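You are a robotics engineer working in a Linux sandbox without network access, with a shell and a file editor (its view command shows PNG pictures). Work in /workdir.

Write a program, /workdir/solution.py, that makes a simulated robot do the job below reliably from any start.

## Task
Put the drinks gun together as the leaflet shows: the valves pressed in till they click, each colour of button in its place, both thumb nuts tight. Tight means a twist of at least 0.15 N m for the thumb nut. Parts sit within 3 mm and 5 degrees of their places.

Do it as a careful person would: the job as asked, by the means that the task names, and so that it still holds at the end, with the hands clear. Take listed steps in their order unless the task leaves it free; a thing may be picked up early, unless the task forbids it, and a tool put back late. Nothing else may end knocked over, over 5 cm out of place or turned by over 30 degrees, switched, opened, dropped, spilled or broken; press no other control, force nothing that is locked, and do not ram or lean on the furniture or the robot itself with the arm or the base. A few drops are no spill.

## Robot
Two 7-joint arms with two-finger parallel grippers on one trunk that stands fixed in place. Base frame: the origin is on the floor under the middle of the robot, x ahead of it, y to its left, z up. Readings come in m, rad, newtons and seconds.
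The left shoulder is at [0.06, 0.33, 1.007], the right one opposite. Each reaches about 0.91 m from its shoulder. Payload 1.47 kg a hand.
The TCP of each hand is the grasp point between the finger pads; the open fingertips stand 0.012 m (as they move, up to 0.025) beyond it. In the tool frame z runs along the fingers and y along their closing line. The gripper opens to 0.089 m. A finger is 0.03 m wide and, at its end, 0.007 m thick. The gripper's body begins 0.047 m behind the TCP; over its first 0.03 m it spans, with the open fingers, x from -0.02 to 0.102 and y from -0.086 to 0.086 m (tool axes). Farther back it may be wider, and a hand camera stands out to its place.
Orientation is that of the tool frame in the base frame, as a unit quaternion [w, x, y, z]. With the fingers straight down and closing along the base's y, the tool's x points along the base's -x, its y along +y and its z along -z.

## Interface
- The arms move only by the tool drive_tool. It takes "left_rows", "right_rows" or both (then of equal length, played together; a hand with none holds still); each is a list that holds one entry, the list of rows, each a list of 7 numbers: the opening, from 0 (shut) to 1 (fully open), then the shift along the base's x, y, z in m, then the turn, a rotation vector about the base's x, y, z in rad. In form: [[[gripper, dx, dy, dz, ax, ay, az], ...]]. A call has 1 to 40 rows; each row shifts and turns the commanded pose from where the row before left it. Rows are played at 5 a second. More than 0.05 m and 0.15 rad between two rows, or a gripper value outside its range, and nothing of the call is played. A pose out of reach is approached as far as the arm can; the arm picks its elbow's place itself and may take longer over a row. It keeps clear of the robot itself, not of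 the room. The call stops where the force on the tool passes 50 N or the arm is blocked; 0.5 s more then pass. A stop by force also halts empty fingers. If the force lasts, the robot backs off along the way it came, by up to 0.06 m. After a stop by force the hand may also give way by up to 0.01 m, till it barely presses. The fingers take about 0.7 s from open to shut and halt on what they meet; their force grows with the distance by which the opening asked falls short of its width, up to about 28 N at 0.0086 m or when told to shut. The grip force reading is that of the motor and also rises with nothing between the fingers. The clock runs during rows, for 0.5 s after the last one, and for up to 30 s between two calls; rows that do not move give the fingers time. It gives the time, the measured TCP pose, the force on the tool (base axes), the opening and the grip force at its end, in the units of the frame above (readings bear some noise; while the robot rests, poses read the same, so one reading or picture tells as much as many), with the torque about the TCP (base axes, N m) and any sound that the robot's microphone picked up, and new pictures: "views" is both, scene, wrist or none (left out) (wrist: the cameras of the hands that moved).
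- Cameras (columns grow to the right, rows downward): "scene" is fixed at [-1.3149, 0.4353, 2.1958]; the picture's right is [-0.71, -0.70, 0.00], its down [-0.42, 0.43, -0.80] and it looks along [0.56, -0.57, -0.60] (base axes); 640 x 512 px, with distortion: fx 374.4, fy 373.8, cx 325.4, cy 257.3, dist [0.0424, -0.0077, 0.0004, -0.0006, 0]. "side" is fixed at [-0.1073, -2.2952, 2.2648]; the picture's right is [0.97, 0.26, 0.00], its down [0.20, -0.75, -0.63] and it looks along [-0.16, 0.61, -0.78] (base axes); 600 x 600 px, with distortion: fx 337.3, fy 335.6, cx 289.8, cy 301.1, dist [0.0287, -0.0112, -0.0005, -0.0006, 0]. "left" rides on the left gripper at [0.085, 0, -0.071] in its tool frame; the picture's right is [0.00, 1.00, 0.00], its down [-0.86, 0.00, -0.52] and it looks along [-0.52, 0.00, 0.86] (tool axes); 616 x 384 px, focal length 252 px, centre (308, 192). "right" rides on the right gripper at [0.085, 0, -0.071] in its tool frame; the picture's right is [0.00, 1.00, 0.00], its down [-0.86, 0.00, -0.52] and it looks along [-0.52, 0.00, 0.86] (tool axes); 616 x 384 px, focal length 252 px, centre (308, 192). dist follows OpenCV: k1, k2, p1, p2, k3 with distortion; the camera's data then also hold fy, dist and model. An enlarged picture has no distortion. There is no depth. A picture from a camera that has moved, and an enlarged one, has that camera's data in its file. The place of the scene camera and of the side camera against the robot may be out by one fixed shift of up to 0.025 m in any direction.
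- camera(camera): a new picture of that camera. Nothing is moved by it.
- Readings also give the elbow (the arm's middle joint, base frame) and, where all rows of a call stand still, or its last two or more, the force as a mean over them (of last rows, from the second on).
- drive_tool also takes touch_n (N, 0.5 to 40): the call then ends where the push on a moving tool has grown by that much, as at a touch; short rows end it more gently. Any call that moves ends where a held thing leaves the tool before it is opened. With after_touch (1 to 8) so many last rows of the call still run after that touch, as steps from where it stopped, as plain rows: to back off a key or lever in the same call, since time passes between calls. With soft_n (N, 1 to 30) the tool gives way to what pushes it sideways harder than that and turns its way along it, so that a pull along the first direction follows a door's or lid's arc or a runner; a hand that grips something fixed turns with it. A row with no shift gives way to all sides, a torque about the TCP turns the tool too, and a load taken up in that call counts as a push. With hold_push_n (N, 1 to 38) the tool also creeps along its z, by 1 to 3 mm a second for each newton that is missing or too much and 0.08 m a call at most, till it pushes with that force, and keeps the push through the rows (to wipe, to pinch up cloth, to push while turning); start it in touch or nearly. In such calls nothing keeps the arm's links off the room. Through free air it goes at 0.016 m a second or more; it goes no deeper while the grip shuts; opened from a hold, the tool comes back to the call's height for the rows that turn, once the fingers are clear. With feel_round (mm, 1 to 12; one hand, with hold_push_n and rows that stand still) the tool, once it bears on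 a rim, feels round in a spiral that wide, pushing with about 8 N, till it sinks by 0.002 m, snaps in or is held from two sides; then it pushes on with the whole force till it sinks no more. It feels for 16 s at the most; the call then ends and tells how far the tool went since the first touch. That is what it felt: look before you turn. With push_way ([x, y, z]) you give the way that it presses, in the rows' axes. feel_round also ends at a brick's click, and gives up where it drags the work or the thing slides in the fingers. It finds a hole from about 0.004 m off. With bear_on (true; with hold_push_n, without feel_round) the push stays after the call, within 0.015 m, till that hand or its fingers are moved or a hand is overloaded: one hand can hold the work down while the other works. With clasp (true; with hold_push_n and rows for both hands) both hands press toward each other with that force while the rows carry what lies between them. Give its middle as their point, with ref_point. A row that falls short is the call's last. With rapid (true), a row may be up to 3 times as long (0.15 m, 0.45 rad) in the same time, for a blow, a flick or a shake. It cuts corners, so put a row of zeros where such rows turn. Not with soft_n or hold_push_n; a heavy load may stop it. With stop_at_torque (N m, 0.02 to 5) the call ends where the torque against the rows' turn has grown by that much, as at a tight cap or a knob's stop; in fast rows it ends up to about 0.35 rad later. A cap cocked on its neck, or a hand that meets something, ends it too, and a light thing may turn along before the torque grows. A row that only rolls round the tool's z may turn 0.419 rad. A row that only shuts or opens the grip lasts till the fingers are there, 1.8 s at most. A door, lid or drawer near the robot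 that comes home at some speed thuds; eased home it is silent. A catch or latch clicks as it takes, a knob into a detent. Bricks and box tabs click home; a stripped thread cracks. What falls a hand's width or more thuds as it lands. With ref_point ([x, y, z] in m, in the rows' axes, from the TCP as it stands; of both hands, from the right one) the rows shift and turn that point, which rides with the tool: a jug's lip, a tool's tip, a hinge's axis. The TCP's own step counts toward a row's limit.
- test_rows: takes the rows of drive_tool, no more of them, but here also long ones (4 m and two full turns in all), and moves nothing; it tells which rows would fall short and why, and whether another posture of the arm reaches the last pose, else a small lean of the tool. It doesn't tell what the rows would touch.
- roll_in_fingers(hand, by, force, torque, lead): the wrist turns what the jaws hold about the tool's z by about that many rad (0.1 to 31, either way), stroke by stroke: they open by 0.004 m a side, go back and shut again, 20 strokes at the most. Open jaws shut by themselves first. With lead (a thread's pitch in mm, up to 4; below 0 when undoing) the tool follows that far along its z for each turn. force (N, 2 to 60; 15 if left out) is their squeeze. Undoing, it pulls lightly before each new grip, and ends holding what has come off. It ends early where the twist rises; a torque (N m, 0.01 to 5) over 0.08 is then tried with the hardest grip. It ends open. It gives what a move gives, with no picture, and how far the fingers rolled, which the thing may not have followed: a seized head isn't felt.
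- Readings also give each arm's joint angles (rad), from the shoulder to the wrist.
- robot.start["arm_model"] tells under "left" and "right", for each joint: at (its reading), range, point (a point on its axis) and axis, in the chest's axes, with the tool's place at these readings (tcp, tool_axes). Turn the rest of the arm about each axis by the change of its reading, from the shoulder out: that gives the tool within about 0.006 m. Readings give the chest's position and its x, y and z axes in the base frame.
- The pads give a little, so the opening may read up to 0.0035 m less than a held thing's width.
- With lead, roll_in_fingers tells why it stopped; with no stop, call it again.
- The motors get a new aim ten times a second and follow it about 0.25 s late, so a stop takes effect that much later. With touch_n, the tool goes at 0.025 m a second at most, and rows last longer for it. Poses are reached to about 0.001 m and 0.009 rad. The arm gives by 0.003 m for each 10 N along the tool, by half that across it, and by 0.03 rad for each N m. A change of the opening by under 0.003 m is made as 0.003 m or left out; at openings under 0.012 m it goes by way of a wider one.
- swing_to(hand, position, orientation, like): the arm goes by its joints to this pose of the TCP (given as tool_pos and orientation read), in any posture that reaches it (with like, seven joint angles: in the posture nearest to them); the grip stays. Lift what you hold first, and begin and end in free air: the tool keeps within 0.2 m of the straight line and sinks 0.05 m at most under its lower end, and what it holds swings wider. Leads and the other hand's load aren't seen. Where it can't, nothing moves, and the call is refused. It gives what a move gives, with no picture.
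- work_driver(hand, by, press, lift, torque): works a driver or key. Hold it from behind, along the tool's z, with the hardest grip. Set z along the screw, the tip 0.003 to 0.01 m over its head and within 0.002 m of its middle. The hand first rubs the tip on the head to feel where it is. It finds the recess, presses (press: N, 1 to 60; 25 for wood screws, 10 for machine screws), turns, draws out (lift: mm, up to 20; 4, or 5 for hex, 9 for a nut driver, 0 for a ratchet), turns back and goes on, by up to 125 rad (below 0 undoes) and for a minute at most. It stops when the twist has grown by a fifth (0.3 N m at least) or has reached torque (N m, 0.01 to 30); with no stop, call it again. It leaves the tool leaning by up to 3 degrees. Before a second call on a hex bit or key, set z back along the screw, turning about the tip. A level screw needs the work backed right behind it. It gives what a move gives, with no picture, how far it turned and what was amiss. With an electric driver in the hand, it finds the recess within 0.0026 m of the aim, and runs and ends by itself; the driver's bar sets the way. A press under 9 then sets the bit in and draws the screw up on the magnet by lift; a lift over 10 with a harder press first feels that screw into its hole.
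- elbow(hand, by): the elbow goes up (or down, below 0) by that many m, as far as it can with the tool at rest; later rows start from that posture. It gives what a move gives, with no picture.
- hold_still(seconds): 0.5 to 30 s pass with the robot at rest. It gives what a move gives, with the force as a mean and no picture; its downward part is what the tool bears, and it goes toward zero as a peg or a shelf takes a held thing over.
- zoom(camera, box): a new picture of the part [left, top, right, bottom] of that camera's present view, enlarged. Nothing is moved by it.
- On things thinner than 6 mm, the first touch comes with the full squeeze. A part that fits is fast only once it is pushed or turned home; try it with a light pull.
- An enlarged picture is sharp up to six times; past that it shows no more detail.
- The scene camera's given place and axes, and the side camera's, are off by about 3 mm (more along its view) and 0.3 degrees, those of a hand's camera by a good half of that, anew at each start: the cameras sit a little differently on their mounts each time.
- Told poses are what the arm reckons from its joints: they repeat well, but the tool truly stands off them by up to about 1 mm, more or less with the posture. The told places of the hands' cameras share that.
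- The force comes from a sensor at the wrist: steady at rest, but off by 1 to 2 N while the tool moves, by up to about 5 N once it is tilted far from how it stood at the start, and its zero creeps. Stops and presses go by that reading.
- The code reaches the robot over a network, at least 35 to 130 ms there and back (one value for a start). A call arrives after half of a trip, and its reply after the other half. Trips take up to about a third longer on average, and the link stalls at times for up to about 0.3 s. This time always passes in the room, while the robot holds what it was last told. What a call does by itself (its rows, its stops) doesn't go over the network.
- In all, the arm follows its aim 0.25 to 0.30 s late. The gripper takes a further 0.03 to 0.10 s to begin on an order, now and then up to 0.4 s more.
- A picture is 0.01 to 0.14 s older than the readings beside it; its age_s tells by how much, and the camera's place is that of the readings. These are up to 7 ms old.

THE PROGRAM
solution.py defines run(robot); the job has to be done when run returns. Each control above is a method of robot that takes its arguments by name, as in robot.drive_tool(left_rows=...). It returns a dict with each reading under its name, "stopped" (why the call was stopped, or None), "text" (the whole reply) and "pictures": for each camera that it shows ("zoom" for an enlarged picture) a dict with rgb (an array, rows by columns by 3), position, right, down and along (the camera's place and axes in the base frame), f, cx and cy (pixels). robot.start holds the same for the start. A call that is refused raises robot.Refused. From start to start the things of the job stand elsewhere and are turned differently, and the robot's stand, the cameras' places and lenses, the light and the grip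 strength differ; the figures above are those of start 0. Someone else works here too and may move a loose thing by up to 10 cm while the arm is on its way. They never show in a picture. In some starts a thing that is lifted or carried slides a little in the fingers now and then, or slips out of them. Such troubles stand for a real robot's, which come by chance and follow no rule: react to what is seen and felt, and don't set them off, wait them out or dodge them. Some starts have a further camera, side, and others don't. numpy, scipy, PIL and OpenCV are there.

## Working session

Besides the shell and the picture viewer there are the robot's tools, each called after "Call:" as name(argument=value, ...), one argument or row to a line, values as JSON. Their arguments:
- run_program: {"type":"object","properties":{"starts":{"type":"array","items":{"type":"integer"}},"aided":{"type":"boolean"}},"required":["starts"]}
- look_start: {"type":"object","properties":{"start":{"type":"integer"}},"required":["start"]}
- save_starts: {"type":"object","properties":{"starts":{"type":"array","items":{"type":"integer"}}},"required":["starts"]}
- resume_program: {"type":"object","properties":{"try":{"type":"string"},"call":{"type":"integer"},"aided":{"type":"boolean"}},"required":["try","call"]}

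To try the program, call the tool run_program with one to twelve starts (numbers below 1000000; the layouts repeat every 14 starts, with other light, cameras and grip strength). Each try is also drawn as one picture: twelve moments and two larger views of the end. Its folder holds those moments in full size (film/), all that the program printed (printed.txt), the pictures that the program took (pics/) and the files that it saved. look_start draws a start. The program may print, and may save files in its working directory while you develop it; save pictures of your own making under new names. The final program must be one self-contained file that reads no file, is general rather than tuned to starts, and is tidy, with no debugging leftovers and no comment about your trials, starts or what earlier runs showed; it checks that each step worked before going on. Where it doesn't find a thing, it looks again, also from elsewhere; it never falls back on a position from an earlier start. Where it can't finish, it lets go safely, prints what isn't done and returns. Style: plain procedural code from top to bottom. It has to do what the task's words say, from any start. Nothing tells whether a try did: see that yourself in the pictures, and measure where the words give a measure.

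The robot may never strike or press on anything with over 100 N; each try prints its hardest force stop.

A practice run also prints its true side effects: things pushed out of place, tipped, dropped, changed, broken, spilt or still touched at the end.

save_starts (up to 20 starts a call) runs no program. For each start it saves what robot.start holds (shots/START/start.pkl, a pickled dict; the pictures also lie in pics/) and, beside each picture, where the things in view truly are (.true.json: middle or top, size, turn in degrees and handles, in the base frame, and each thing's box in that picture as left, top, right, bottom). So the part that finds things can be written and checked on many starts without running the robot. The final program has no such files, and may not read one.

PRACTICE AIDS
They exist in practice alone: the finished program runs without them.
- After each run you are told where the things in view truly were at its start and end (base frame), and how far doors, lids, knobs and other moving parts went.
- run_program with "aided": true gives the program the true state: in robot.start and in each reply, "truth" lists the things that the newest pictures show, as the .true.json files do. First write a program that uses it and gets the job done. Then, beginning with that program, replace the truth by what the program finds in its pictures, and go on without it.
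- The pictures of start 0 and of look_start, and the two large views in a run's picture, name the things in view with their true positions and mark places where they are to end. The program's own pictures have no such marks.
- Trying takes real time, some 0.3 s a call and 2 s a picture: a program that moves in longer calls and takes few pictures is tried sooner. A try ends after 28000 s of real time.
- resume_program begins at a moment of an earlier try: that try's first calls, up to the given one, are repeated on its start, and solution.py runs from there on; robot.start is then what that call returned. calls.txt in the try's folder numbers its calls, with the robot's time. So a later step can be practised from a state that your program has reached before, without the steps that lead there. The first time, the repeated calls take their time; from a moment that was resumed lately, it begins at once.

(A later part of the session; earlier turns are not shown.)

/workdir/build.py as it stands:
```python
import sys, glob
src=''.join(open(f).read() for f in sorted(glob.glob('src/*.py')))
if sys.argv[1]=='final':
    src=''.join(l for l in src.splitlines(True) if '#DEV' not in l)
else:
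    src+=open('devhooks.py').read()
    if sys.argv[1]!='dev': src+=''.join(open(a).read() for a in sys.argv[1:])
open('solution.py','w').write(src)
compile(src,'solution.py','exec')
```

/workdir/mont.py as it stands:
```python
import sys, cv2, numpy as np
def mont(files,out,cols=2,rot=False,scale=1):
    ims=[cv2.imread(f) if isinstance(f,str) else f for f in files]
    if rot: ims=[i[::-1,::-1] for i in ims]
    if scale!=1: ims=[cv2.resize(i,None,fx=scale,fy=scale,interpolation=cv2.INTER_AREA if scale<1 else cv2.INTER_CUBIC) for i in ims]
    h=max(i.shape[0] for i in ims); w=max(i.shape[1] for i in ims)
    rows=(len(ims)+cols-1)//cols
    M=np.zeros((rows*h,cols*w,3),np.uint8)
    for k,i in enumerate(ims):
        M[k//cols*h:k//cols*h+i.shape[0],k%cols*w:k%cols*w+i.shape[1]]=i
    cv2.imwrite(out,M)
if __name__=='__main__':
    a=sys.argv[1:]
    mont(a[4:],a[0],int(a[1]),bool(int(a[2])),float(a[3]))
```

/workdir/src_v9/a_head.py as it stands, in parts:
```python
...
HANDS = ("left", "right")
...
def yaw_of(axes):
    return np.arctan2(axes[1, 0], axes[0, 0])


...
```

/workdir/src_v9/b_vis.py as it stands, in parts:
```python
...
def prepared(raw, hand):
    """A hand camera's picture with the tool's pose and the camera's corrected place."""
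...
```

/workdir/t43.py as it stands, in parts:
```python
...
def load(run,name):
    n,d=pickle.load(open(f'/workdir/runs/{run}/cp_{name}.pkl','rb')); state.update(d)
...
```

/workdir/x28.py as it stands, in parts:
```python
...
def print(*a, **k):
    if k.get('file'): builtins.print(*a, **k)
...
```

```bash
cd /workdir && python3 - <<'EOF'
from dev import *
import json,os
for s,a in ((135,115),):
    L=[l.split() for l in open(f'/workdir/runs/060_start{s}/calls.txt')]
    t=[float(l[1]) for l in L]
    print(len(L),' '.join((f"[{L[i][0]}]" if i%10==9 or L[i][3]=='swing_to' else '')+f"{'Z' if L[i][3]=='zoom' else 'T' if L[i][3]=='test_rows' else ('S' if L[i][3]=='swing_to' else '')+str(round(t[i]-t[i-1],1))}" for i in range(a,len(L))))
for s,lo,hi in ((135,135,400),):
    for f in sorted(glob.glob(f'runs/060_start{s}/pics/*_zoom.json')):
        n=int(os.path.basename(f)[:3])
        if lo<n<hi:
            d=json.load(open(f)); d['rgb']=np.zeros((2,2,3)); p=prepared(d,'left')
            print(n,np.round(p['tcp'],2),round(yaw_of(p['tool']),2),round(p['tool'][2,0],2),end=' | ')
EOF
ls runs/060_start135/film
```

```text
276 1.0 1.9 1.4 1.4 [120]1.4 1.2 T 1.4 Z T T 1.8 Z 1.2 [130]2.2 1.1 2.0 T 1.2 1.1 1.8 T 2.2 Z [140]T 2.1 Z T 2.2 Z T 3.0 Z T [150]2.2 Z T 2.0 Z T 1.8 Z T 2.2 [160]Z T T 3.8 Z 1.2 2.2 1.0 2.1 T [170]T 6.0 1.4 2.3 1.0 1.6 T 4.2 Z T [180]1.8 Z T T 3.6 Z 1.3 2.3 1.0 2.0 [190]T T T T 4.2 1.2 T T T 1.4 [200]T T 1.6 1.0 [204]S3.3 T T T 2.7 T [210]T 3.7 1.1 [213]S3.1 T T T 2.4 T T [220]3.6 1.0 [222]S2.8 T T T 2.4 T T 3.7 [230]0.8 [231]S2.2 T T T 1.8 T T 4.2 1.0 [240]T T T 1.6 T T 1.5 1.0 [248]S3.2 T [250]T T 2.7 T T 2.8 1.0 [257]S3.2 T T [260]T 2.4 T T 3.4 1.0 [266]S2.8 T T T [270]8.6 8.7 2.3 1.0 1.6 1.4 [276]S5.1
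147 [0.7  0.03 0.89] -0.27 0.51 | 151 [0.61 0.11 0.82] -0.53 0.61 | 164 [ 0.65 -0.11  0.93] -0.01 0.52 | 167 [ 0.47 -0.11  0.92] -0.0 0.51 | 170 [ 0.64 -0.16  0.81] -0.01 0.51 | 174 [0.64 0.2  0.81] -0.01 0.52 | 177 [0.47 0.14 0.92] -0.0 0.51 | 180 [0.65 0.14 0.93] -0.01 0.51 | 183 [0.59 0.1  0.82] -0.01 0.51 | 187 [ 0.59 -0.03  0.86] -0.01 0.51 | 192 [0.66 0.09 0.8 ] -1.15 -0.0 | 208 [0.44 0.07 0.82] -0.01 0.52 | 211 [ 0.44 -0.06  0.82] -0.0 0.52 | 216 [0.52 0.09 0.79] -1.37 0.93 | 00_0s.png
01_25s.png
02_47s.png
03_72s.png
04_89s.png
05_112s.png
06_134s.png
07_168s.png
08_200s.png
09_256s.png
10_306s.png
11_366s.png
```

```bash
cd /workdir && cat > x29.py <<'EOF'


def run(robot):
    print(robot.start['text'][:1100])
    print({h: robot.start['arm_model'][h]['range'] for h in HANDS} if 'arm_model' in robot.start else None)
EOF
python3 build.py x29.py
```

```text
(no output)
```

Call:
resume_program(
  try="060_start135",
  call=194,
)

```text
start 135: the program ran to its end; ended at 256 s after 0 calls; force stops 0; side effects: gun cartridge is still touched; picture: runs/061_start135/film.png
truly, at the start (base frame, m): red button middle [0.649, -0.138, 0.738], turned -91.0 degrees; yellow button middle [0.547, -0.164, 0.738], turned -112.0 degrees; green button middle [0.534, -0.077, 0.738], turned -86.0 degrees; orange button middle [0.615, -0.19, 0.738], turned -101.0 degrees; white button middle [0.623, -0.059, 0.738], turned -113.0 degrees; blue button middle [0.583, -0.086, 0.738], turned -94.0 degrees; retainer plate middle [0.766, 0.135, 0.744], turned -101.0 degrees; face plate middle [0.754, -0.097, 0.747], turned -85.0 degrees; valve cartridge middle [0.614, 0.207, 0.749], turned -115.0 degrees; valve cartridge middle [0.597, 0.169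, 0.749], turned -115.0 degrees; valve cartridge middle [0.579, 0.131, 0.749], turned -115.0 degrees; valve cartridge middle [0.652, 0.19, 0.749], turned -115.0 degrees; valve cartridge middle [0.635, 0.151, 0.749], turned -115.0 degrees; valve cartridge middle [0.617, 0.113, 0.749], turned -115.0 degrees; thumb nut middle [0.758, 0.212, 0.741], turned -121.0 degrees; thumb nut middle [0.686, -0.189, 0.741], turned -81.0 degrees
truly, at the end (base frame, m): red button middle [0.649, -0.138, 0.738], turned -91.0 degrees; yellow button middle [0.547, -0.164, 0.738], turned -112.0 degrees; green button middle [0.534, -0.077, 0.738], turned -86.0 degrees; orange button middle [0.615, -0.19, 0.738], turned -101.0 degrees; white button middle [0.623, -0.059, 0.738], turned -113.0 degrees; blue button middle [0.583, -0.086, 0.738], turned -94.0 degrees; retainer plate middle [0.766, 0.135, 0.744], turned -101.0 degrees; face plate middle [0.754, -0.097, 0.747], turned -85.0 degrees; valve cartridge middle [0.754, 0.028, 0.803], turned -115.0 degrees; valve cartridge middle [0.779, 0.003, 0.803], turned -129.0 degrees; valve cartridge middle [0.78, 0.028, 0.803], turned -114.0 degrees; valve cartridge middle [0.652, 0.19, 0.749], turned -115.0 degrees; valve cartridge middle [0.635, 0.151, 0.749], turned -115.0 degrees; valve cartridge middle [0.52, 0.215, 0.785], turned 54.0 degrees; thumb nut middle [0.758, 0.212, 0.741], turned -121.0 degrees; thumb nut middle [0.686, -0.189, 0.741], turned -81.0 degrees
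clock: 256.2
left_tool_pos: [0.5373, 0.2112, 0.809]
left_orientation: [-0.017, 0.978, -0.124, -0.167]
left_contact_force: [-0.3, -0.7, 0.6]
left_mean force: [-0.1, -0.72, 0.76]
left_moment: [0.09, -0.07, -0.04]
left_opening: 0.0101
left_gripper_force: 28.4
left_joint angles: [-2.714, -1.314, 2.395, 0.665, -2.478, -1.656, 2.878]
left_elbow: [0.342, 0.2411, 1.044]
right_tool_pos: [0.3596, -0.3794, 1.0369]
right_orientation: [0.0, 0.969, 0.0, 0.246]
right_contact_force: [-0.6, 0.0, 0.5]
right_mean force: [-0.66, 0.02, 0.39]
right_moment: [0.01, -0.04, 0.0]
right_opening: 0.0889
right_gripper_force: 0.0
right_joint angles: [-0.302, -1.059, 0.054, 2.786, 0.213, 0.941, -0.347]
right_elbow: [-0.1581, -0.259, 1.1959]
left joints allow a turn about the tool's z of: [6.109, -0.175]
chest position: [-0.0, -0.0, 1.007]
chest axes: [[1.0, 0.0, 0.0], [0.0, 1.0, 0.0], [0.0, 0.0, 1.0]]
{'left': [[-3.05433, 3.05433], [-2.02458, 2.05949], [-3.05433, 3.05433], [-0.05236, 3.15905], [-3.05433, 3.05433], [-1.65806, 3.10669], [-3.05433, 3.05433]], 'right': [[-3.05433, 3.05433], [-2.02458, 2.05949], [-3.05433, 3.05433], [-0.05236, 3.15905], [-3.05433, 3.05433], [-1.65806, 3.10669], [-3.05433, 3.05433]]}
```

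```bash
cd /workdir && cp final_v4.py solution.py && wc -l src/*.py solution.py && diff -r src src_v9 && echo same; ls runs | tail -5
```

```text
   139 src/a_head.py
   122 src/b_vis.py
   334 src/c_models.py
   183 src/d_motion.py
   251 src/e_plan.py
   170 src/f_search.py
   201 src/g_handle.py
   155 src/g_stray.py
   295 src/g_tip.py
   277 src/h_job.py
  2099 solution.py
  4226 total
same
060_start136
060_start137
060_start138
060_start139
061_start135
```

```bash
cd /workdir && cat src/e_plan.py
```

```text
# ---------------------------------------------------------------- room and reach

def hand_points(opening):
    """Points on the hand's outline, in the tool frame."""
    tip, points = fingertip(opening), []
    outline = [(x, 0.0) for x in np.arange(-15, 16, 3.0)]
    outline += [(way * (15 + 2 * (back > 40)), back) for way in (-1, 1) for back in np.arange(3, 88, 4.0)]
    for x, back in outline:
        thickness = np.interp(back, [0, 6, 30, 45, 55, 76, 90], [7.5, 12, 16, 34, 45, 45, 35])
        points += [(x * MM, side * (opening / 2 + out * MM), tip - back * MM)
                   for side in (1, -1) for out in (0, thickness / 2, thickness)]
    points += [(x, y, z) for x in np.linspace(-0.02, 0.102, 9) for y in (-0.035, 0, 0.035) for z in (-0.047, -0.1)]
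    profile = np.array([(22, -33), (-22, -33), (-22, -63), (-44, -80), (-56, -80), (-56, -89), (-56, -98)]) * MM
    points += [(x, y, z) for x, z in profile for y in np.linspace(-0.018, 0.018, 5)]
    wrist = [circle(0, 0, -back, np.interp(back, [0.085, 0.13, 0.19, 0.235], [0.04, 0.05, 0.052, 0.07]), 16)[:, :3]
             for back in np.linspace(0.085, 0.235, 8)]
    return np.vstack([points] + wrist)


def pad_points(opening):
    """Points on the edges of the two pads, in the tool frame."""
    points = hand_points(opening)
    return points[(np.abs(points[:, 1]) < opening / 2 + 0.1 * MM) & (points[:, 2] > -0.01)]


def load_points():
    """Points on the held part's outline, in the tool frame."""
    place, axes = state["held"]["in_hand"]
    return place + part_points(state["held"]["kind"]) @ axes.T


def block(place, yaw, half, top, radius=0.0, bottom=0.0):
    """An obstacle: a level box with its upright edges rounded by radius."""
    return [place[0], place[1], yaw, half[0], half[1], radius, bottom, top]


def part_blocks(kind, place, axes):
    """A part in any pose as a few blocks."""
    if kind in PLATES:
        pieces = 1 if axes[2, 2] > 0.999 else 6
        half = np.append(PLATE_HALF / [pieces, pieces / 2 if pieces > 1 else 1], part_height(kind) / 2)
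        spans = [np.arange(h - whole, whole, 2 * h) for h, whole in zip(half, PLATE_HALF)]
        middles = itertools.product(*spans, half[2:])
        extent = np.abs(about_z(-yaw_of(axes)) @ axes) @ half
        return [block(middle, yaw_of(axes), extent, middle[2] + extent[2], 0, middle[2] - extent[2])
                for middle in place + np.array(list(middles)) @ axes.T]
    axis, blocks = axes[:, 2], []
    lean, rise = np.hypot(*axis[:2]), abs(axis[2])
    for radius, bottom, top in STACKS[kind]:
        middle, half = place + axis * (bottom + top) / 2, (top - bottom) / 2
        extent = half * rise + radius * lean
        blocks.append(block(middle, np.arctan2(axis[1], axis[0]), (half * lean, radius * (1 - rise)),
                            middle[2] + extent, radius * rise, middle[2] - extent))
    return blocks


def obstacles(without=None):
    """The table with all that is known to stand on it, but for one loose part."""
    if state["gun"] is None:
        return np.array([block((0, 0), 0, (9, 9), USUAL_TABLE_HEIGHT + 0.12)])
    (_, _, level), axes = state["gun"]
    blocks = [block((0, 0), 0, (9, 9), table_height())] + sum(state["fixtures"].values(), [])
    blocks += [block(on_gun([x, y, 0]), yaw_of(axes), half, level + top, 0, level + bottom)
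               for x, y, *half, top, bottom in GUN_BLOCKS]
    blocks += [block(stud, 0, (0, 0), level + STUD_HEIGHT, 3 * MM, level) for stud in on_gun(STUDS)]
    for kind, seat in state["built"]:
        blocks += part_blocks(kind, on_gun(seat), axes)
    for part in state["loose"]:
        if part is not without:
            blocks += part_blocks(part["kind"], *part["pose"])
    return np.array(blocks)


def solid(blocks):
    """The same blocks with no space under them, as they are met from above."""
    return blocks * [1, 1, 1, 1, 1, 1, 0, 1]


def surroundings():
    """What stands round the kit is not mapped, so the hands had better stay high there, most of all at the leaflet."""
    sides = [(0.1, 0.57, 0.08), (0.1, -0.57, 0.08)] + [(0.4 + 0.033 * step, 0, 0.08 + 0.06 * step) for step in range(4)]
    return np.array([block(on_gun([x, y, 0]), yaw_of(state["gun"][1]), (0.3, 0.3), table_height() + top)
                     for x, y, top in sides])


def gaps(points, blocks):
    """How far each point is from each block; below zero inside it."""
    x, y, yaw, half_x, half_y, radius, bottom, top = blocks.T
    dx, dy = points[..., :1] - x, points[..., 1:2] - y
    along = np.abs(dx * np.cos(yaw) + dy * np.sin(yaw)) - half_x
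    across = np.abs(dy * np.cos(yaw) - dx * np.sin(yaw)) - half_y
    beside = np.hypot(along.clip(0), across.clip(0)) + np.maximum(along, across).clip(None, 0) - radius
    above = np.maximum(points[..., 2:] - top, bottom - points[..., 2:])
    return np.hypot(beside.clip(0), above.clip(0)) + np.maximum(beside, above).clip(None, 0)


def room(points, target, blocks):
    """The least gap between the blocks and points that ride with the tool."""
    return gaps(target[0] + points @ target[1].T, blocks).min()


def under_gun(points):
    """Whether any of these points would, on its way up, lift the gun, which only lies in its stand."""
    (_, _, level), axes = state["gun"]
    shade = [block(on_gun([x, y, 0]), yaw_of(axes), half, level + bottom) for x, y, *half, _, bottom in GUN_BLOCKS[:3]]
    return gaps(points, np.array(shade)).min() < 3 * MM


def bearing(hand, place):
    offset = place - state["shoulder"][hand]
    return np.arctan2(offset[1], offset[0])


def reach_cost(hand, target):
    """How awkward a pose is for an arm: stretched, folded or twisted. Infinite if out of reach."""
    wrist = target[0] - 0.247 * target[1][:, 2] - state["shoulder"][hand]
    along = wrist @ target[1][:, 2]
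    distance = np.hypot(along, np.sqrt(wrist @ wrist - along ** 2) - 0.076)
    twist = wrap(yaw_of(target[1]) - bearing(hand, target[0]))
    most = 2.5 - 1.5 * np.hypot(*target[1][:2, 2])
    if not 0.13 < distance < 0.637 or abs(twist) > most:
        return np.inf
    return max(0, (distance - 0.61) / 0.02, (0.2 - distance) / 0.03) ** 2 + 1.8 * (twist / most) ** 2


def crowding(points, target, blocks):
    """The cost of a pose that is tight for room, off the mapped area or has failed before; infinite if blocked."""
    placed = target[0] + points @ target[1].T
    gap = gaps(placed, blocks).min()
    if gap < 0.5 * MM:
        return np.inf
    sideways = gaps(placed, blocks + [0, 0, 0, 0, 0, 0, 0, -MM]).min()
    outside = np.interp(-gaps(placed, surroundings()).min() * state["wariness"] / MM, [0, 21, 33], [0, 7, 36])
    failed = sum(np.linalg.norm(target[0] - place) < 0.008 and np.linalg.norm(target[1] - axes) < 0.25
                 for place, axes in state["mishaps"])
    return max(0, 2.5 - gap / (2 * MM)) ** 2 + 12 * max(0, 2 - sideways / MM) + outside + 15 * failed


def pose_cost(hand, target, points, blocks):
    """How awkward it is to come straight down to a pose; infinite if it can't be done."""
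    cost = max(reach_cost(hand, target), reach_cost(hand, raised(target, 0.05)))
    return cost + crowding(points, target, solid(blocks)) if np.isfinite(cost) else cost


def reachable(hand, poses):
    reply = call("test_rows", **{f"{hand}_rows": [rows_through(hand, poses, 0.2, 0.6)]})
    return "every row is in reach" in reply["text"]


def steps_along(path):
    return (between(a, b, share) for a, b in zip(path, path[1:]) for share in
            np.linspace(0, 1, 3 + int(np.linalg.norm(b[0] - a[0]) / 0.012 + np.linalg.norm(b[1] - a[1]) / 0.2)))


def swing(hand, target):
    """Go by the joints to a pose, with the elbow up and the wrist in the middle of its range if there is a way."""
    like = EASY_POSTURE.copy()
    like[0] = bearing(hand, target[0]) * state["arm_model"][hand]["axis"][0][2]
    position, orientation = target[0].tolist(), np.roll(Rotation.from_matrix(target[1]).as_quat(), 1).tolist()
    try:
        call("swing_to", hand=hand, position=position, orientation=orientation, like=like.tolist())
    except Trouble:
        log("  any posture")  #DEV
        call("swing_to", hand=hand, position=position, orientation=orientation)
    state["aim"][hand] = pose(hand)


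def cramped(hand):
    """Whether the arm has wound a joint, other than the elbow, up to its end."""
    (low, high), angles = np.array(state["arm_model"][hand]["range"]).T, reading(hand, "joint angles")
    return np.delete(np.minimum(angles - low, high - angles), 3).min() < 0.08


def creep(hand, *poses, touch=5, settle=0):
    """Move slowly where room is tight. After a touch off the mapped area, the hands keep out of there if they can."""
    if go(hand, *poses, pace=5 * MM, settle=settle, touch_n=touch):
        if room(hand_points(float(reading(hand, "opening"))), pose(hand), surroundings()) < 0:
            state["wariness"] *= 4
        raise Trouble("the fingers met something on their way to it")


def travel(hand, goal):
    """Go to a pose by the lowest simple path on which the hand and its load clear everything.

    If the arm can't follow it, or ends up cramped, it swings there from above in an easy posture.
    At the edge of the mapped area it comes down by feel.
    """
    start, blocks, held = state["aim"][hand], obstacles(), state["held"]
    points = np.vstack([hand_points(held["width"]), load_points()]) if held else hand_points(state["jaws"][hand])
    if state["gun"] is not None:
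        if room(points, goal, surroundings()) < 8 * MM:
            travel(hand, raised(goal, 0.03))
            creep(hand, goal, settle=2)
            return
        blocks = np.vstack([blocks, surroundings()])
    least = min(18 * MM, 0.9 * room(points, start, blocks), 0.9 * room(points, goal, blocks))

    def via(share, level):
        place, axes = between(start, goal, share)
        return np.append(place[:2], level), axes

    def needed(step):
        away = min(np.hypot(*(step[0] - end[0])[:2]) for end in (start, goal))
        return max(least, min(8 * MM, least + 0.4 * away))

    def clear(path):
        return all(room(points, step, blocks) >= needed(step) for step in steps_along([state["aim"][hand]] + path))

    low = max(start[0][2], goal[0][2])
    high = max(low, obstacles()[:, -1].max() + 0.085)
    paths = [[goal]] + [[via(share, low), goal] for share in (0.7, 0.4, 0.0)]
    paths += [[via(a, level), via(b, level), goal] for level in (low, (low + high) / 2, high)
              for a, b in ((0.3, 0.7), (0.0, 0.7), (0.3, 1.0), (0.0, 1.0))]
    path, pace = next(filter(clear, paths), paths[-1]), 0.03 if held else 0.04
    if reachable(hand, path):
        if go(hand, *path, pace=pace, settle=2):
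            raise Trouble(f"the {hand} hand met something on its way")
        if not cramped(hand) and np.linalg.norm(pose(hand)[0] - goal[0]) < 8 * MM:
            mend_aim(hand)
            return
    over = via(1.0, high + 0.04)
    go(hand, raised(pose(hand), over[0][2] - pose(hand)[0][2]), pace=pace)
    try:
        swing(hand, over)
    except Trouble:
        with contextlib.suppress(Trouble):
            swing(hand, (over[0], leaning(bearing(hand, over[0]), 0.5)))
        ways = ([between(goal, over, share), goal] for share in (0.3, 0.6, 1.0))
        over = next((way[0] for way in ways if clear(way) and reachable(hand, way)), None)
        if over is None:
            raise
        move(hand, over, pace=pace)
    move(hand, goal, pace=pace, settle=2)


def park(hand):
    """Take a hand up and back beside the trunk."""
    state["jaws"][hand] = FULL_OPENING
    shoulder, (place, axes) = state["shoulder"][hand], state["aim"][hand]
    if place[2] < shoulder[2] - 0.05:
        go(hand, (np.append(place[:2], shoulder[2] - 0.05), axes))
    swing(hand, (shoulder + [0.3, 0.15 * shoulder[1], 0.03], leaning(0, 0.5)))


def use(hand):
    """One hand works at a time; the other one waits out of its way."""
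    if state["working"] not in (None, hand):
        park(state["working"])
    state["working"] = hand
```

```bash
cd /workdir && cat src/g_tip.py
```

```text
# ---------------------------------------------------------------- setting parts right

def bite(kind, offset, turned):
    """Where the two pads meet a round part, and how much of its length they then hold.

    The part's pose is given in the tool's axes, from the middle of the pads' ends.
    """
    def under_pads(points, margin):
        return (np.abs(points[..., 0]) < 0.015 - margin) & (points[..., 2] < -margin)

    heights = np.arange(0.5 * MM, part_height(kind), MM)
    radii = STACKS[kind][np.searchsorted(STACKS[kind][:, 2], heights), 0]
    core = offset + heights[:, None] * turned[:, 2]
    skin = core[:, None] + radii[:, None, None] * (circle(0, 0, 0, 1, 24)[:, :3] @ turned.T)
    covered = skin[under_pads(skin, -MM), 1]
    if not len(covered):
        return 0.0, 0.0, 0.0
    low, high = covered.min(), covered.max()
    if abs(turned[1, 2]) < 0.01:
        return low, high, MM * np.sum(under_pads(core, 1.5 * MM) & (2 * radii > high - low - 3.2 * MM))
    ends = [np.abs(skin[..., 1] - end) < 1.5 * MM for end in (low, high)]
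    return low, high, 16 * MM * min(under_pads(skin[end], MM).mean() for end in ends)


def way_down(kind, offset, turned):
    """The tilt at which best to set down a part held so, and what that costs: least if it then stands."""
    axis = turned[:, 2]
    upright = np.arctan2(axis[0], -axis[2])
    for further, slack, cost in ((0, 0.3 if kind == "button" else 0.26, 0), (np.pi / 2, 0.25, 12),
                                 (-np.pi / 2, 0.25, 12), (np.pi, 0.2, 24)):
        wanted = wrap(upright + further)
        tilt = np.clip(wanted, TILTS[0], TILTS[-1])
        up = UP @ leaning(0, tilt)
        spare = -0.015 * abs(up[0]) - ((offset + part_points(kind) @ turned.T) @ up).min()
        if abs(tilt - wanted) <= slack and spare > (-2 if cost else 1.5) * MM:
            return tilt, cost + 12 * abs(tilt - wanted) + max(0, 3 - spare / MM)
    return 0.0, np.inf


def loose_grips(part):
    """The ways to grip a round part however it lies, each with what it costs to set the part right from there.

    A part that lies nearly square to the pads is taken to come square; another one can only be moved.
    """
    kind, (place, axes) = part["kind"], part["pose"]
    middle, lowest = middle_of(kind, place, axes), outline_of(part)[:, 2].min()
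    for angle, tilt in itertools.product(np.arange(32) * np.pi / 16, TILTS):
        yaw = np.arctan2(axes[1, 2], axes[0, 2]) + angle
        tool = leaning(yaw, tilt)
        reach, hand = min((reach_cost(hand, (middle, tool)) + 3 * (hand != state["working"]), hand) for hand in HANDS)
        if not np.isfinite(reach):
            continue
        turned = tool.T @ axes
        askew = abs(turned[1, 2])
        if askew < 0.22:
            turned = Rotation.align_vectors([turned[:, 2] * [1, 0, 1]], [turned[:, 2]])[0].as_matrix() @ turned
        for ahead, height in itertools.product(np.arange(-21, 22, 3.0), (2, 4, 5.4, 7, 10, 14, 19)):
            corner = np.append(middle[:2], lowest + height * MM) + ahead * MM * heading(yaw)
            tips = corner + tool[:, 0] * (0.015 if tilt >= 0 else -0.015)
            offset = (middle - tips) @ tool - middle_of(kind, 0, turned)
            low, high, length = bite(kind, offset, turned)
            if length >= 5 * MM and high - low > 9 * MM:
                end_tilt, cost = way_down(kind, offset, turned) if askew < 0.22 else (tilt, 18 + 6 * (askew < 0.97))
                shift = np.array([0, (low + high) / 2, -fingertip(high - low)])
                yield {"cost": cost + reach + 15 * askew * (askew < 0.22) + max(0, 5 - length / (2 * MM)), "hand": hand,
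                       "yaw": yaw, "target": (tips + tool @ shift, tool), "width": high - low,
                       "in_hand": (offset - shift, turned), "end_tilt": end_tilt}


def approach_to(target, points, blocks, roofed=False):
    """A path to a pose, from above or else from behind, and what it costs for want of room."""
    cost = np.inf if roofed else crowding(points, target, solid(blocks))
    if np.isfinite(cost) or not np.isfinite(crowding(points, target, blocks)):
        return [raised(target, 0.04), target], cost
    behind = target[0] - 0.04 * heading(yaw_of(target[1])), target[1]
    path = [raised(behind, 0.04), behind, target]
    return path, 3 + max(crowding(points, step, blocks) for step in steps_along(path))


def best_grips(part):
    """The best few grips for which there is room, each with an opening and an approach that is also the way back."""
    blocks, outline, found = obstacles(part), outline_of(part), []
    for grip in sorted(loose_grips(part), key=lambda grip: grip["cost"]):
        if not np.isfinite(grip["cost"]) or (len(found) > 5 and grip["cost"] > found[5]["cost"]):
            break
        between_pads = np.vstack([pad_points(share * grip["width"]) for share in (0.0, 0.5, 1.0)])
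        for opening, extra in ((grip["width"] + 13 * MM, 0), (grip["width"] + 8 * MM, 4)):
            points = np.vstack([hand_points(opening), between_pads])
            approach, cost = approach_to(grip["target"], points, blocks, under_gun(outline))
            if np.isfinite(cost) and not under_gun(outline + approach[1][0] - grip["target"][0]):
                found.append(dict(grip, cost=grip["cost"] + cost + extra, opening=opening, approach=approach))
        found.sort(key=lambda grip: grip["cost"])
    return found[:6]


def outline_of(part):
    return part["pose"][0] + part_points(part["kind"]) @ part["pose"][1].T


def nearness(outline, walls):
    """How closely some blocks hem in an outline."""
    return 400 * (0.025 - gaps(outline, solid(np.array(walls))).min(axis=1, initial=1.0)).clip(0).mean()


def ways_out(part, hemmed):
    """Level shifts of a part on its support, the best first and each with its cost, that give the hemmed one room."""
    kind, outline, blocks, found = part["kind"], outline_of(part), obstacles(part), []
    foot = outline[:, 2].min()
    walls, hands = blocks[blocks[:, -1] > foot + 2.5 * MM], np.zeros((0, 3))
    if kind in PLATES:
        walls = walls[(gaps(outline * [1, 1, 0], solid(walls)).min(axis=0) > 0) | (walls[:, -1] > outline[:, 2].max())]
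        picks = [pick_pose(part, angle, (0.65, 0, 0, 5 * MM)) for angle in (0, np.pi)]
        place, axes = min(picks, key=lambda pick: min(reach_cost(hand, pick) for hand in HANDS))
        hands = place + hand_points(GRIPS[kind]["take"]) @ axes.T

    def hindrance(shift):
        if hemmed is not part:
            return nearness(outline_of(hemmed) - shift, part_blocks(kind, *part["pose"]))
        if kind in PLATES:
            return 600 * (4 * MM - gaps(hands + shift, solid(blocks[1:])).min(axis=0)).clip(0).sum()
        return nearness(outline + shift, walls)

    def farthest(shift):
        return ((outline + shift - state["gun"][0]) @ state["gun"][1][:, 0]).max()

    for angle, length in itertools.product(np.radians(np.arange(0, 360, 15)), (0.012, 0.02, 0.03, 0.045, 0.06, 0.08)):
        shift = length * heading(angle)
        clear = gaps(outline + np.linspace(0, shift, 12)[:, None], walls).min(axis=(1, 2), initial=1.0)
        under = np.append(outline.mean(axis=0)[:2], foot - 13 * MM - REST_HEIGHT * (kind in PLATES)) + shift
        x, y, _ = (under - state["gun"][0]) @ state["gun"][1]
        supported = gaps(under, solid(blocks)).min() < -8 * MM and x > -0.24 and abs(y) < 0.24
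        free = clear.min() > min(clear[0], 0) - 2.5 * MM and farthest(shift) < max(0.095, farthest(0))
        if supported and free and hindrance(shift) < min(hindrance(0) - 0.6, 0.9 * hindrance(0)):
            found.append((20 + hindrance(shift) + 50 * length - clear.min().clip(None, 0) / MM, shift))
    return sorted(found, key=lambda way: way[0])


def best_sweep(part, hemmed):
    """The best way for the shut fingertips to push a part from behind, or to draw it by its top, so that the hemmed
    one, which may be the same, gets more room."""
    (place, axes), blocks, points, best = part["pose"], obstacles(part), hand_points(0.0), {"cost": np.inf}
    points = np.vstack([points, points[points[:, 2] < -0.03] + SWEEP_MARGIN])
    outline, crowns = outline_of(part), np.array(part_blocks(part["kind"], place, axes))[:, [0, 1, -1]]
    top, low = crowns[:, 2].max(), np.append(outline.mean(axis=0)[:2], outline[:, 2].min())
    low[2] += min(3.5 * MM, 0.4 * part_height(part["kind"]))
    if part["kind"] in PLATES:
        face = [[x, y, part_height(part["kind"])] for x in (-0.012, 0.012) for y in (-0.02, 0, 0.02)]
        crowns = place + np.array(face) @ axes.T
        top = crowns[:, 2].min()
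    shifts = ways_out(part, hemmed)
    for (cost, shift), quarter, tilt in itertools.product(shifts, range(4), (0, 0.3, 0.6, 0.9, 1.15)):
        if cost > best["cost"]:
            break
        way = unit(shift)
        tool = leaning(np.arctan2(way[1], way[0]) + quarter * np.pi / 2, tilt)
        placed = points @ tool.T
        tip = placed[placed[:, 2] < placed[:, 2].min() + 0.1 * MM].mean(axis=0)
        placed += low - tip
        back = (placed[placed[:, 2] < top] @ way).max(initial=low @ way) - (outline @ way).min() + 3 * MM
        strokes = [(low - tip - back * way, shift + 3 * MM * way, 0.0)]
        rolling = np.linalg.norm(np.cross(shift, axes[:, 2])) * (abs(axes[2, 2]) < 0.9)
        strokes += [(crown - tip, shift, 3 * MM) for crown in crowns if crown[2] > top - 3 * MM and rolling < 0.015]
        for (start, stroke, press), hand in itertools.product(strokes, HANDS):
            ends = (start, tool), (start + stroke, tool)
            total = cost + 3 * tilt + 200 * rolling + 3 * (hand != state["working"])
            total += max(reach_cost(hand, end) for end in ends)
            if total < best["cost"]:
                (way_in, entering), (way_back, leaving) = (approach_to(end, points, blocks) for end in ends)
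                along = steps_along(ends) if total + max(entering, leaving) < best["cost"] else ()
                total += max(entering, leaving, *[crowding(points, step, blocks) for step in along])
                if total < best["cost"]:
                    best = {"cost": total, "hand": hand, "in": way_in, "out": way_back[::-1], "press": press}
    return best


def next_grip_cost(hand, spot, axis, blocks):
    """How awkward it will be to stand up a part that lies at a spot, which takes a nearly level hand at its top end."""
    yaw, opening = np.arctan2(-axis[1], -axis[0]), GRIPS[state["held"]["kind"]]["take"]
    cost = pose_cost(hand, corner_pose(spot + 4 * MM * UP, yaw, TILTS[-1], opening), hand_points(opening), blocks)
    return min(cost, 20 + 8 * abs(wrap(yaw - bearing(hand, spot))))


def clear_spot(hand, tilt):
    """The tool's pose, at this tilt, for setting the held round part down where it is easy to take again."""
    blocks, options, (offset, turned) = obstacles(), [], state["held"]["in_hand"]
    points = np.vstack([hand_points(state["held"]["width"] + 9 * MM), load_points()])
    for x, y in itertools.product(np.arange(-0.235, 0.05, 0.025), np.arange(-0.2, 0.22, 0.025)):
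        spot = on_gun([x, y, -GUN_HEIGHT])
        space = gaps(spot[None], solid(blocks[1:])).min()
        for swivel in (0, 0.4, -0.4, 0.8, -0.8, 1.3, -1.3, 1.8, -1.8, 2.3, -2.3) if space > 0.022 else ():
            axes = leaning(bearing(hand, spot) + swivel, tilt)
            place = spot - axes @ middle_of(state["held"]["kind"], offset, turned)
            place[2] = spot[2] - (points @ axes.T)[:, 2].min()
            cost = pose_cost(hand, (place, axes), points, blocks[1:]) + max(0, 5 - space / 0.01) ** 2
            axis = axes @ turned[:, 2]
            if np.isfinite(cost):
                cost += next_grip_cost(hand, spot, axis, blocks) if abs(axis[2]) < 0.8 else 0
                options.append((cost + 6 * np.linalg.norm(place - pose(hand)[0]), (place, axes)))
    options = [target for _, target in sorted(options, key=lambda option: option[0])]
    if not options:
        raise Trouble("there is no free spot to set it down")
    return next((target for target in options[:40:4] if reachable(hand, [raised(target, 0.06), target])), options[0])


def set_down(hand, target):
    """Lower the held part to a pose of the tool till it touches, let it go and rise. Gives its middle."""
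    travel(hand, raised(target, 0.04))
    move(hand, raised(target, 9 * MM), pace=0.02, settle=2)
    feel_down(hand, 15 * MM, touch=2.0)
    middle, opening = middle_of(state["held"]["kind"], *held_pose(hand)), state["held"]["width"] + 9 * MM
    state["held"] = None
    set_jaws(hand, opening)
    lift(hand, 0.045)
    return middle


def find_again(part, point):
    """Measure a part that has just been put at a point, and count it among the loose ones. Gives it anew."""
    state["loose"] = [other for other in state["loose"] if other is not part]
    part = locate(part["name"], point, yaw_of(part["pose"][1]))
    if part is None:
        raise Trouble("it did not stay where it was put")
    state["loose"].append(part)
    return part


def sweep_out(part, sweep):
    """Move a part along its support with the shut fingertips. Gives it anew."""
    hand, start, end = sweep["hand"], sweep["in"][-1], sweep["out"][0]
    log("SWEEP", part["name"], hand, sweep["cost"], (end[0] - start[0]) / MM, sweep["press"], "yaw", yaw_of(start[1]), start[1][2, 0], len(sweep["in"]), len(sweep["out"]))  #DEV
    use(hand)
    state["mishaps"].append(start)
    come_to(hand, sweep["in"][0], 0.0, yaw_of(state["gun"][1]))
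    creep(hand, *[raised(step, sweep["press"]) for step in sweep["in"][1:]], touch=4)
    if sweep["press"]:
        feel_down(hand, 2 * sweep["press"], touch=2.0)
        bear_down(hand, 7 if part["kind"] in PLATES else 5)
    go(hand, (state["aim"][hand][0] + end[0] - start[0], end[1]), pace=4 * MM, touch_n=14)
    short = (pose(hand)[0] - end[0]) * [1, 1, 0]
    move(hand, *[(place + short + sweep["press"] * UP, axes) for place, axes in sweep["out"]], pace=7 * MM)
    return find_again(part, middle_of(part["kind"], *part["pose"]) + end[0] - start[0] + short)


def make_room(part):
    """Slide the loose part that hems another one in most closely away from it. Gives the hemmed one anew."""
    outline, others = outline_of(part), [other for other in state["loose"] if other is not part]
    nearest = max(others, key=lambda other: nearness(outline, part_blocks(other["kind"], *other["pose"])), default=part)
    sweep = best_sweep(nearest, part)
    if not np.isfinite(sweep["cost"]):
        raise Trouble("no hand has the room and the reach to take it and put it in")
    sweep_out(nearest, sweep)
    return find_again(part, middle_of(part["kind"], *part["pose"]))


def set_right(part, grips):
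    """Move a round part that has fallen over, or stands awkwardly, a step nearer to standing free. Gives it anew."""
    hand = grips[0]["hand"]
    use(hand)
    if hand not in state["calibrated"]:
        look_down(part["pose"][0], 0.25, yaw_of(state["gun"][1]), hand)
    grip = next((grip for grip in grips if grip["hand"] == hand and reachable(hand, grip["approach"])), grips[0])
    log("REGRIP", part["name"], hand, grip["cost"], "yaw", grip["yaw"], "tilt", np.arctan2(grip["target"][1][2, 0], -grip["target"][1][2, 2]), grip["end_tilt"], "axis", grip["in_hand"][1][:, 2], len(grip["approach"]), grip["width"], grip["opening"])  #DEV
    state["mishaps"].append(grip["target"])
    come_to(hand, grip["approach"][0], grip["opening"], yaw_of(state["gun"][1]))
    state["mishaps"].pop()
    seen = part["pose"][0]
    measure_loose(hand, part)
    approach = [(place + part["pose"][0] - seen, axes) for place, axes in grip["approach"]]
    move(hand, approach[0], settle=1)
    grasp(hand, part, approach, grip["width"], 0.025, grip["in_hand"])
    state["held"]["end_tilt"] = grip["end_tilt"]
    move(hand, *[raised(step, 1.5 * MM) for step in approach[::-1]], pace=7 * MM)
    return find_again(part, set_down(hand, clear_spot(hand, grip["end_tilt"])))


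def back_off():
    """After trouble: rise, and set down what the hand still holds where it can be taken again."""
    hand, held = state["working"], state["held"]
    if holding(hand) and not go(hand, raised(pose(hand), 0.045), pace=5 * MM, touch_n=12):
        offset, turned = held["in_hand"]
        if held["kind"] in PLATES:
            axes = held["pose"][1] @ turned.T
            set_down(hand, (held["pose"][0] - axes @ offset, axes))
        else:
            set_down(hand, clear_spot(hand, held.get("end_tilt", np.arctan2(turned[0, 2], -turned[2, 2]))))
        return
    state["held"] = None
    if state["jaws"][hand] == 0:
        set_jaws(hand, min(float(reading(hand, "opening")) + 6 * MM, FULL_OPENING))
    place, axes = pose(hand)
    if room(hand_points(state["jaws"][hand]), (place, axes), solid(obstacles()[1:])) < -3 * MM and axes[2, 0] > 0.8:
        place = place - 0.04 * heading(yaw_of(axes))
    go(hand, (place, axes), raised((place, axes), 0.045), pace=0.01)
```

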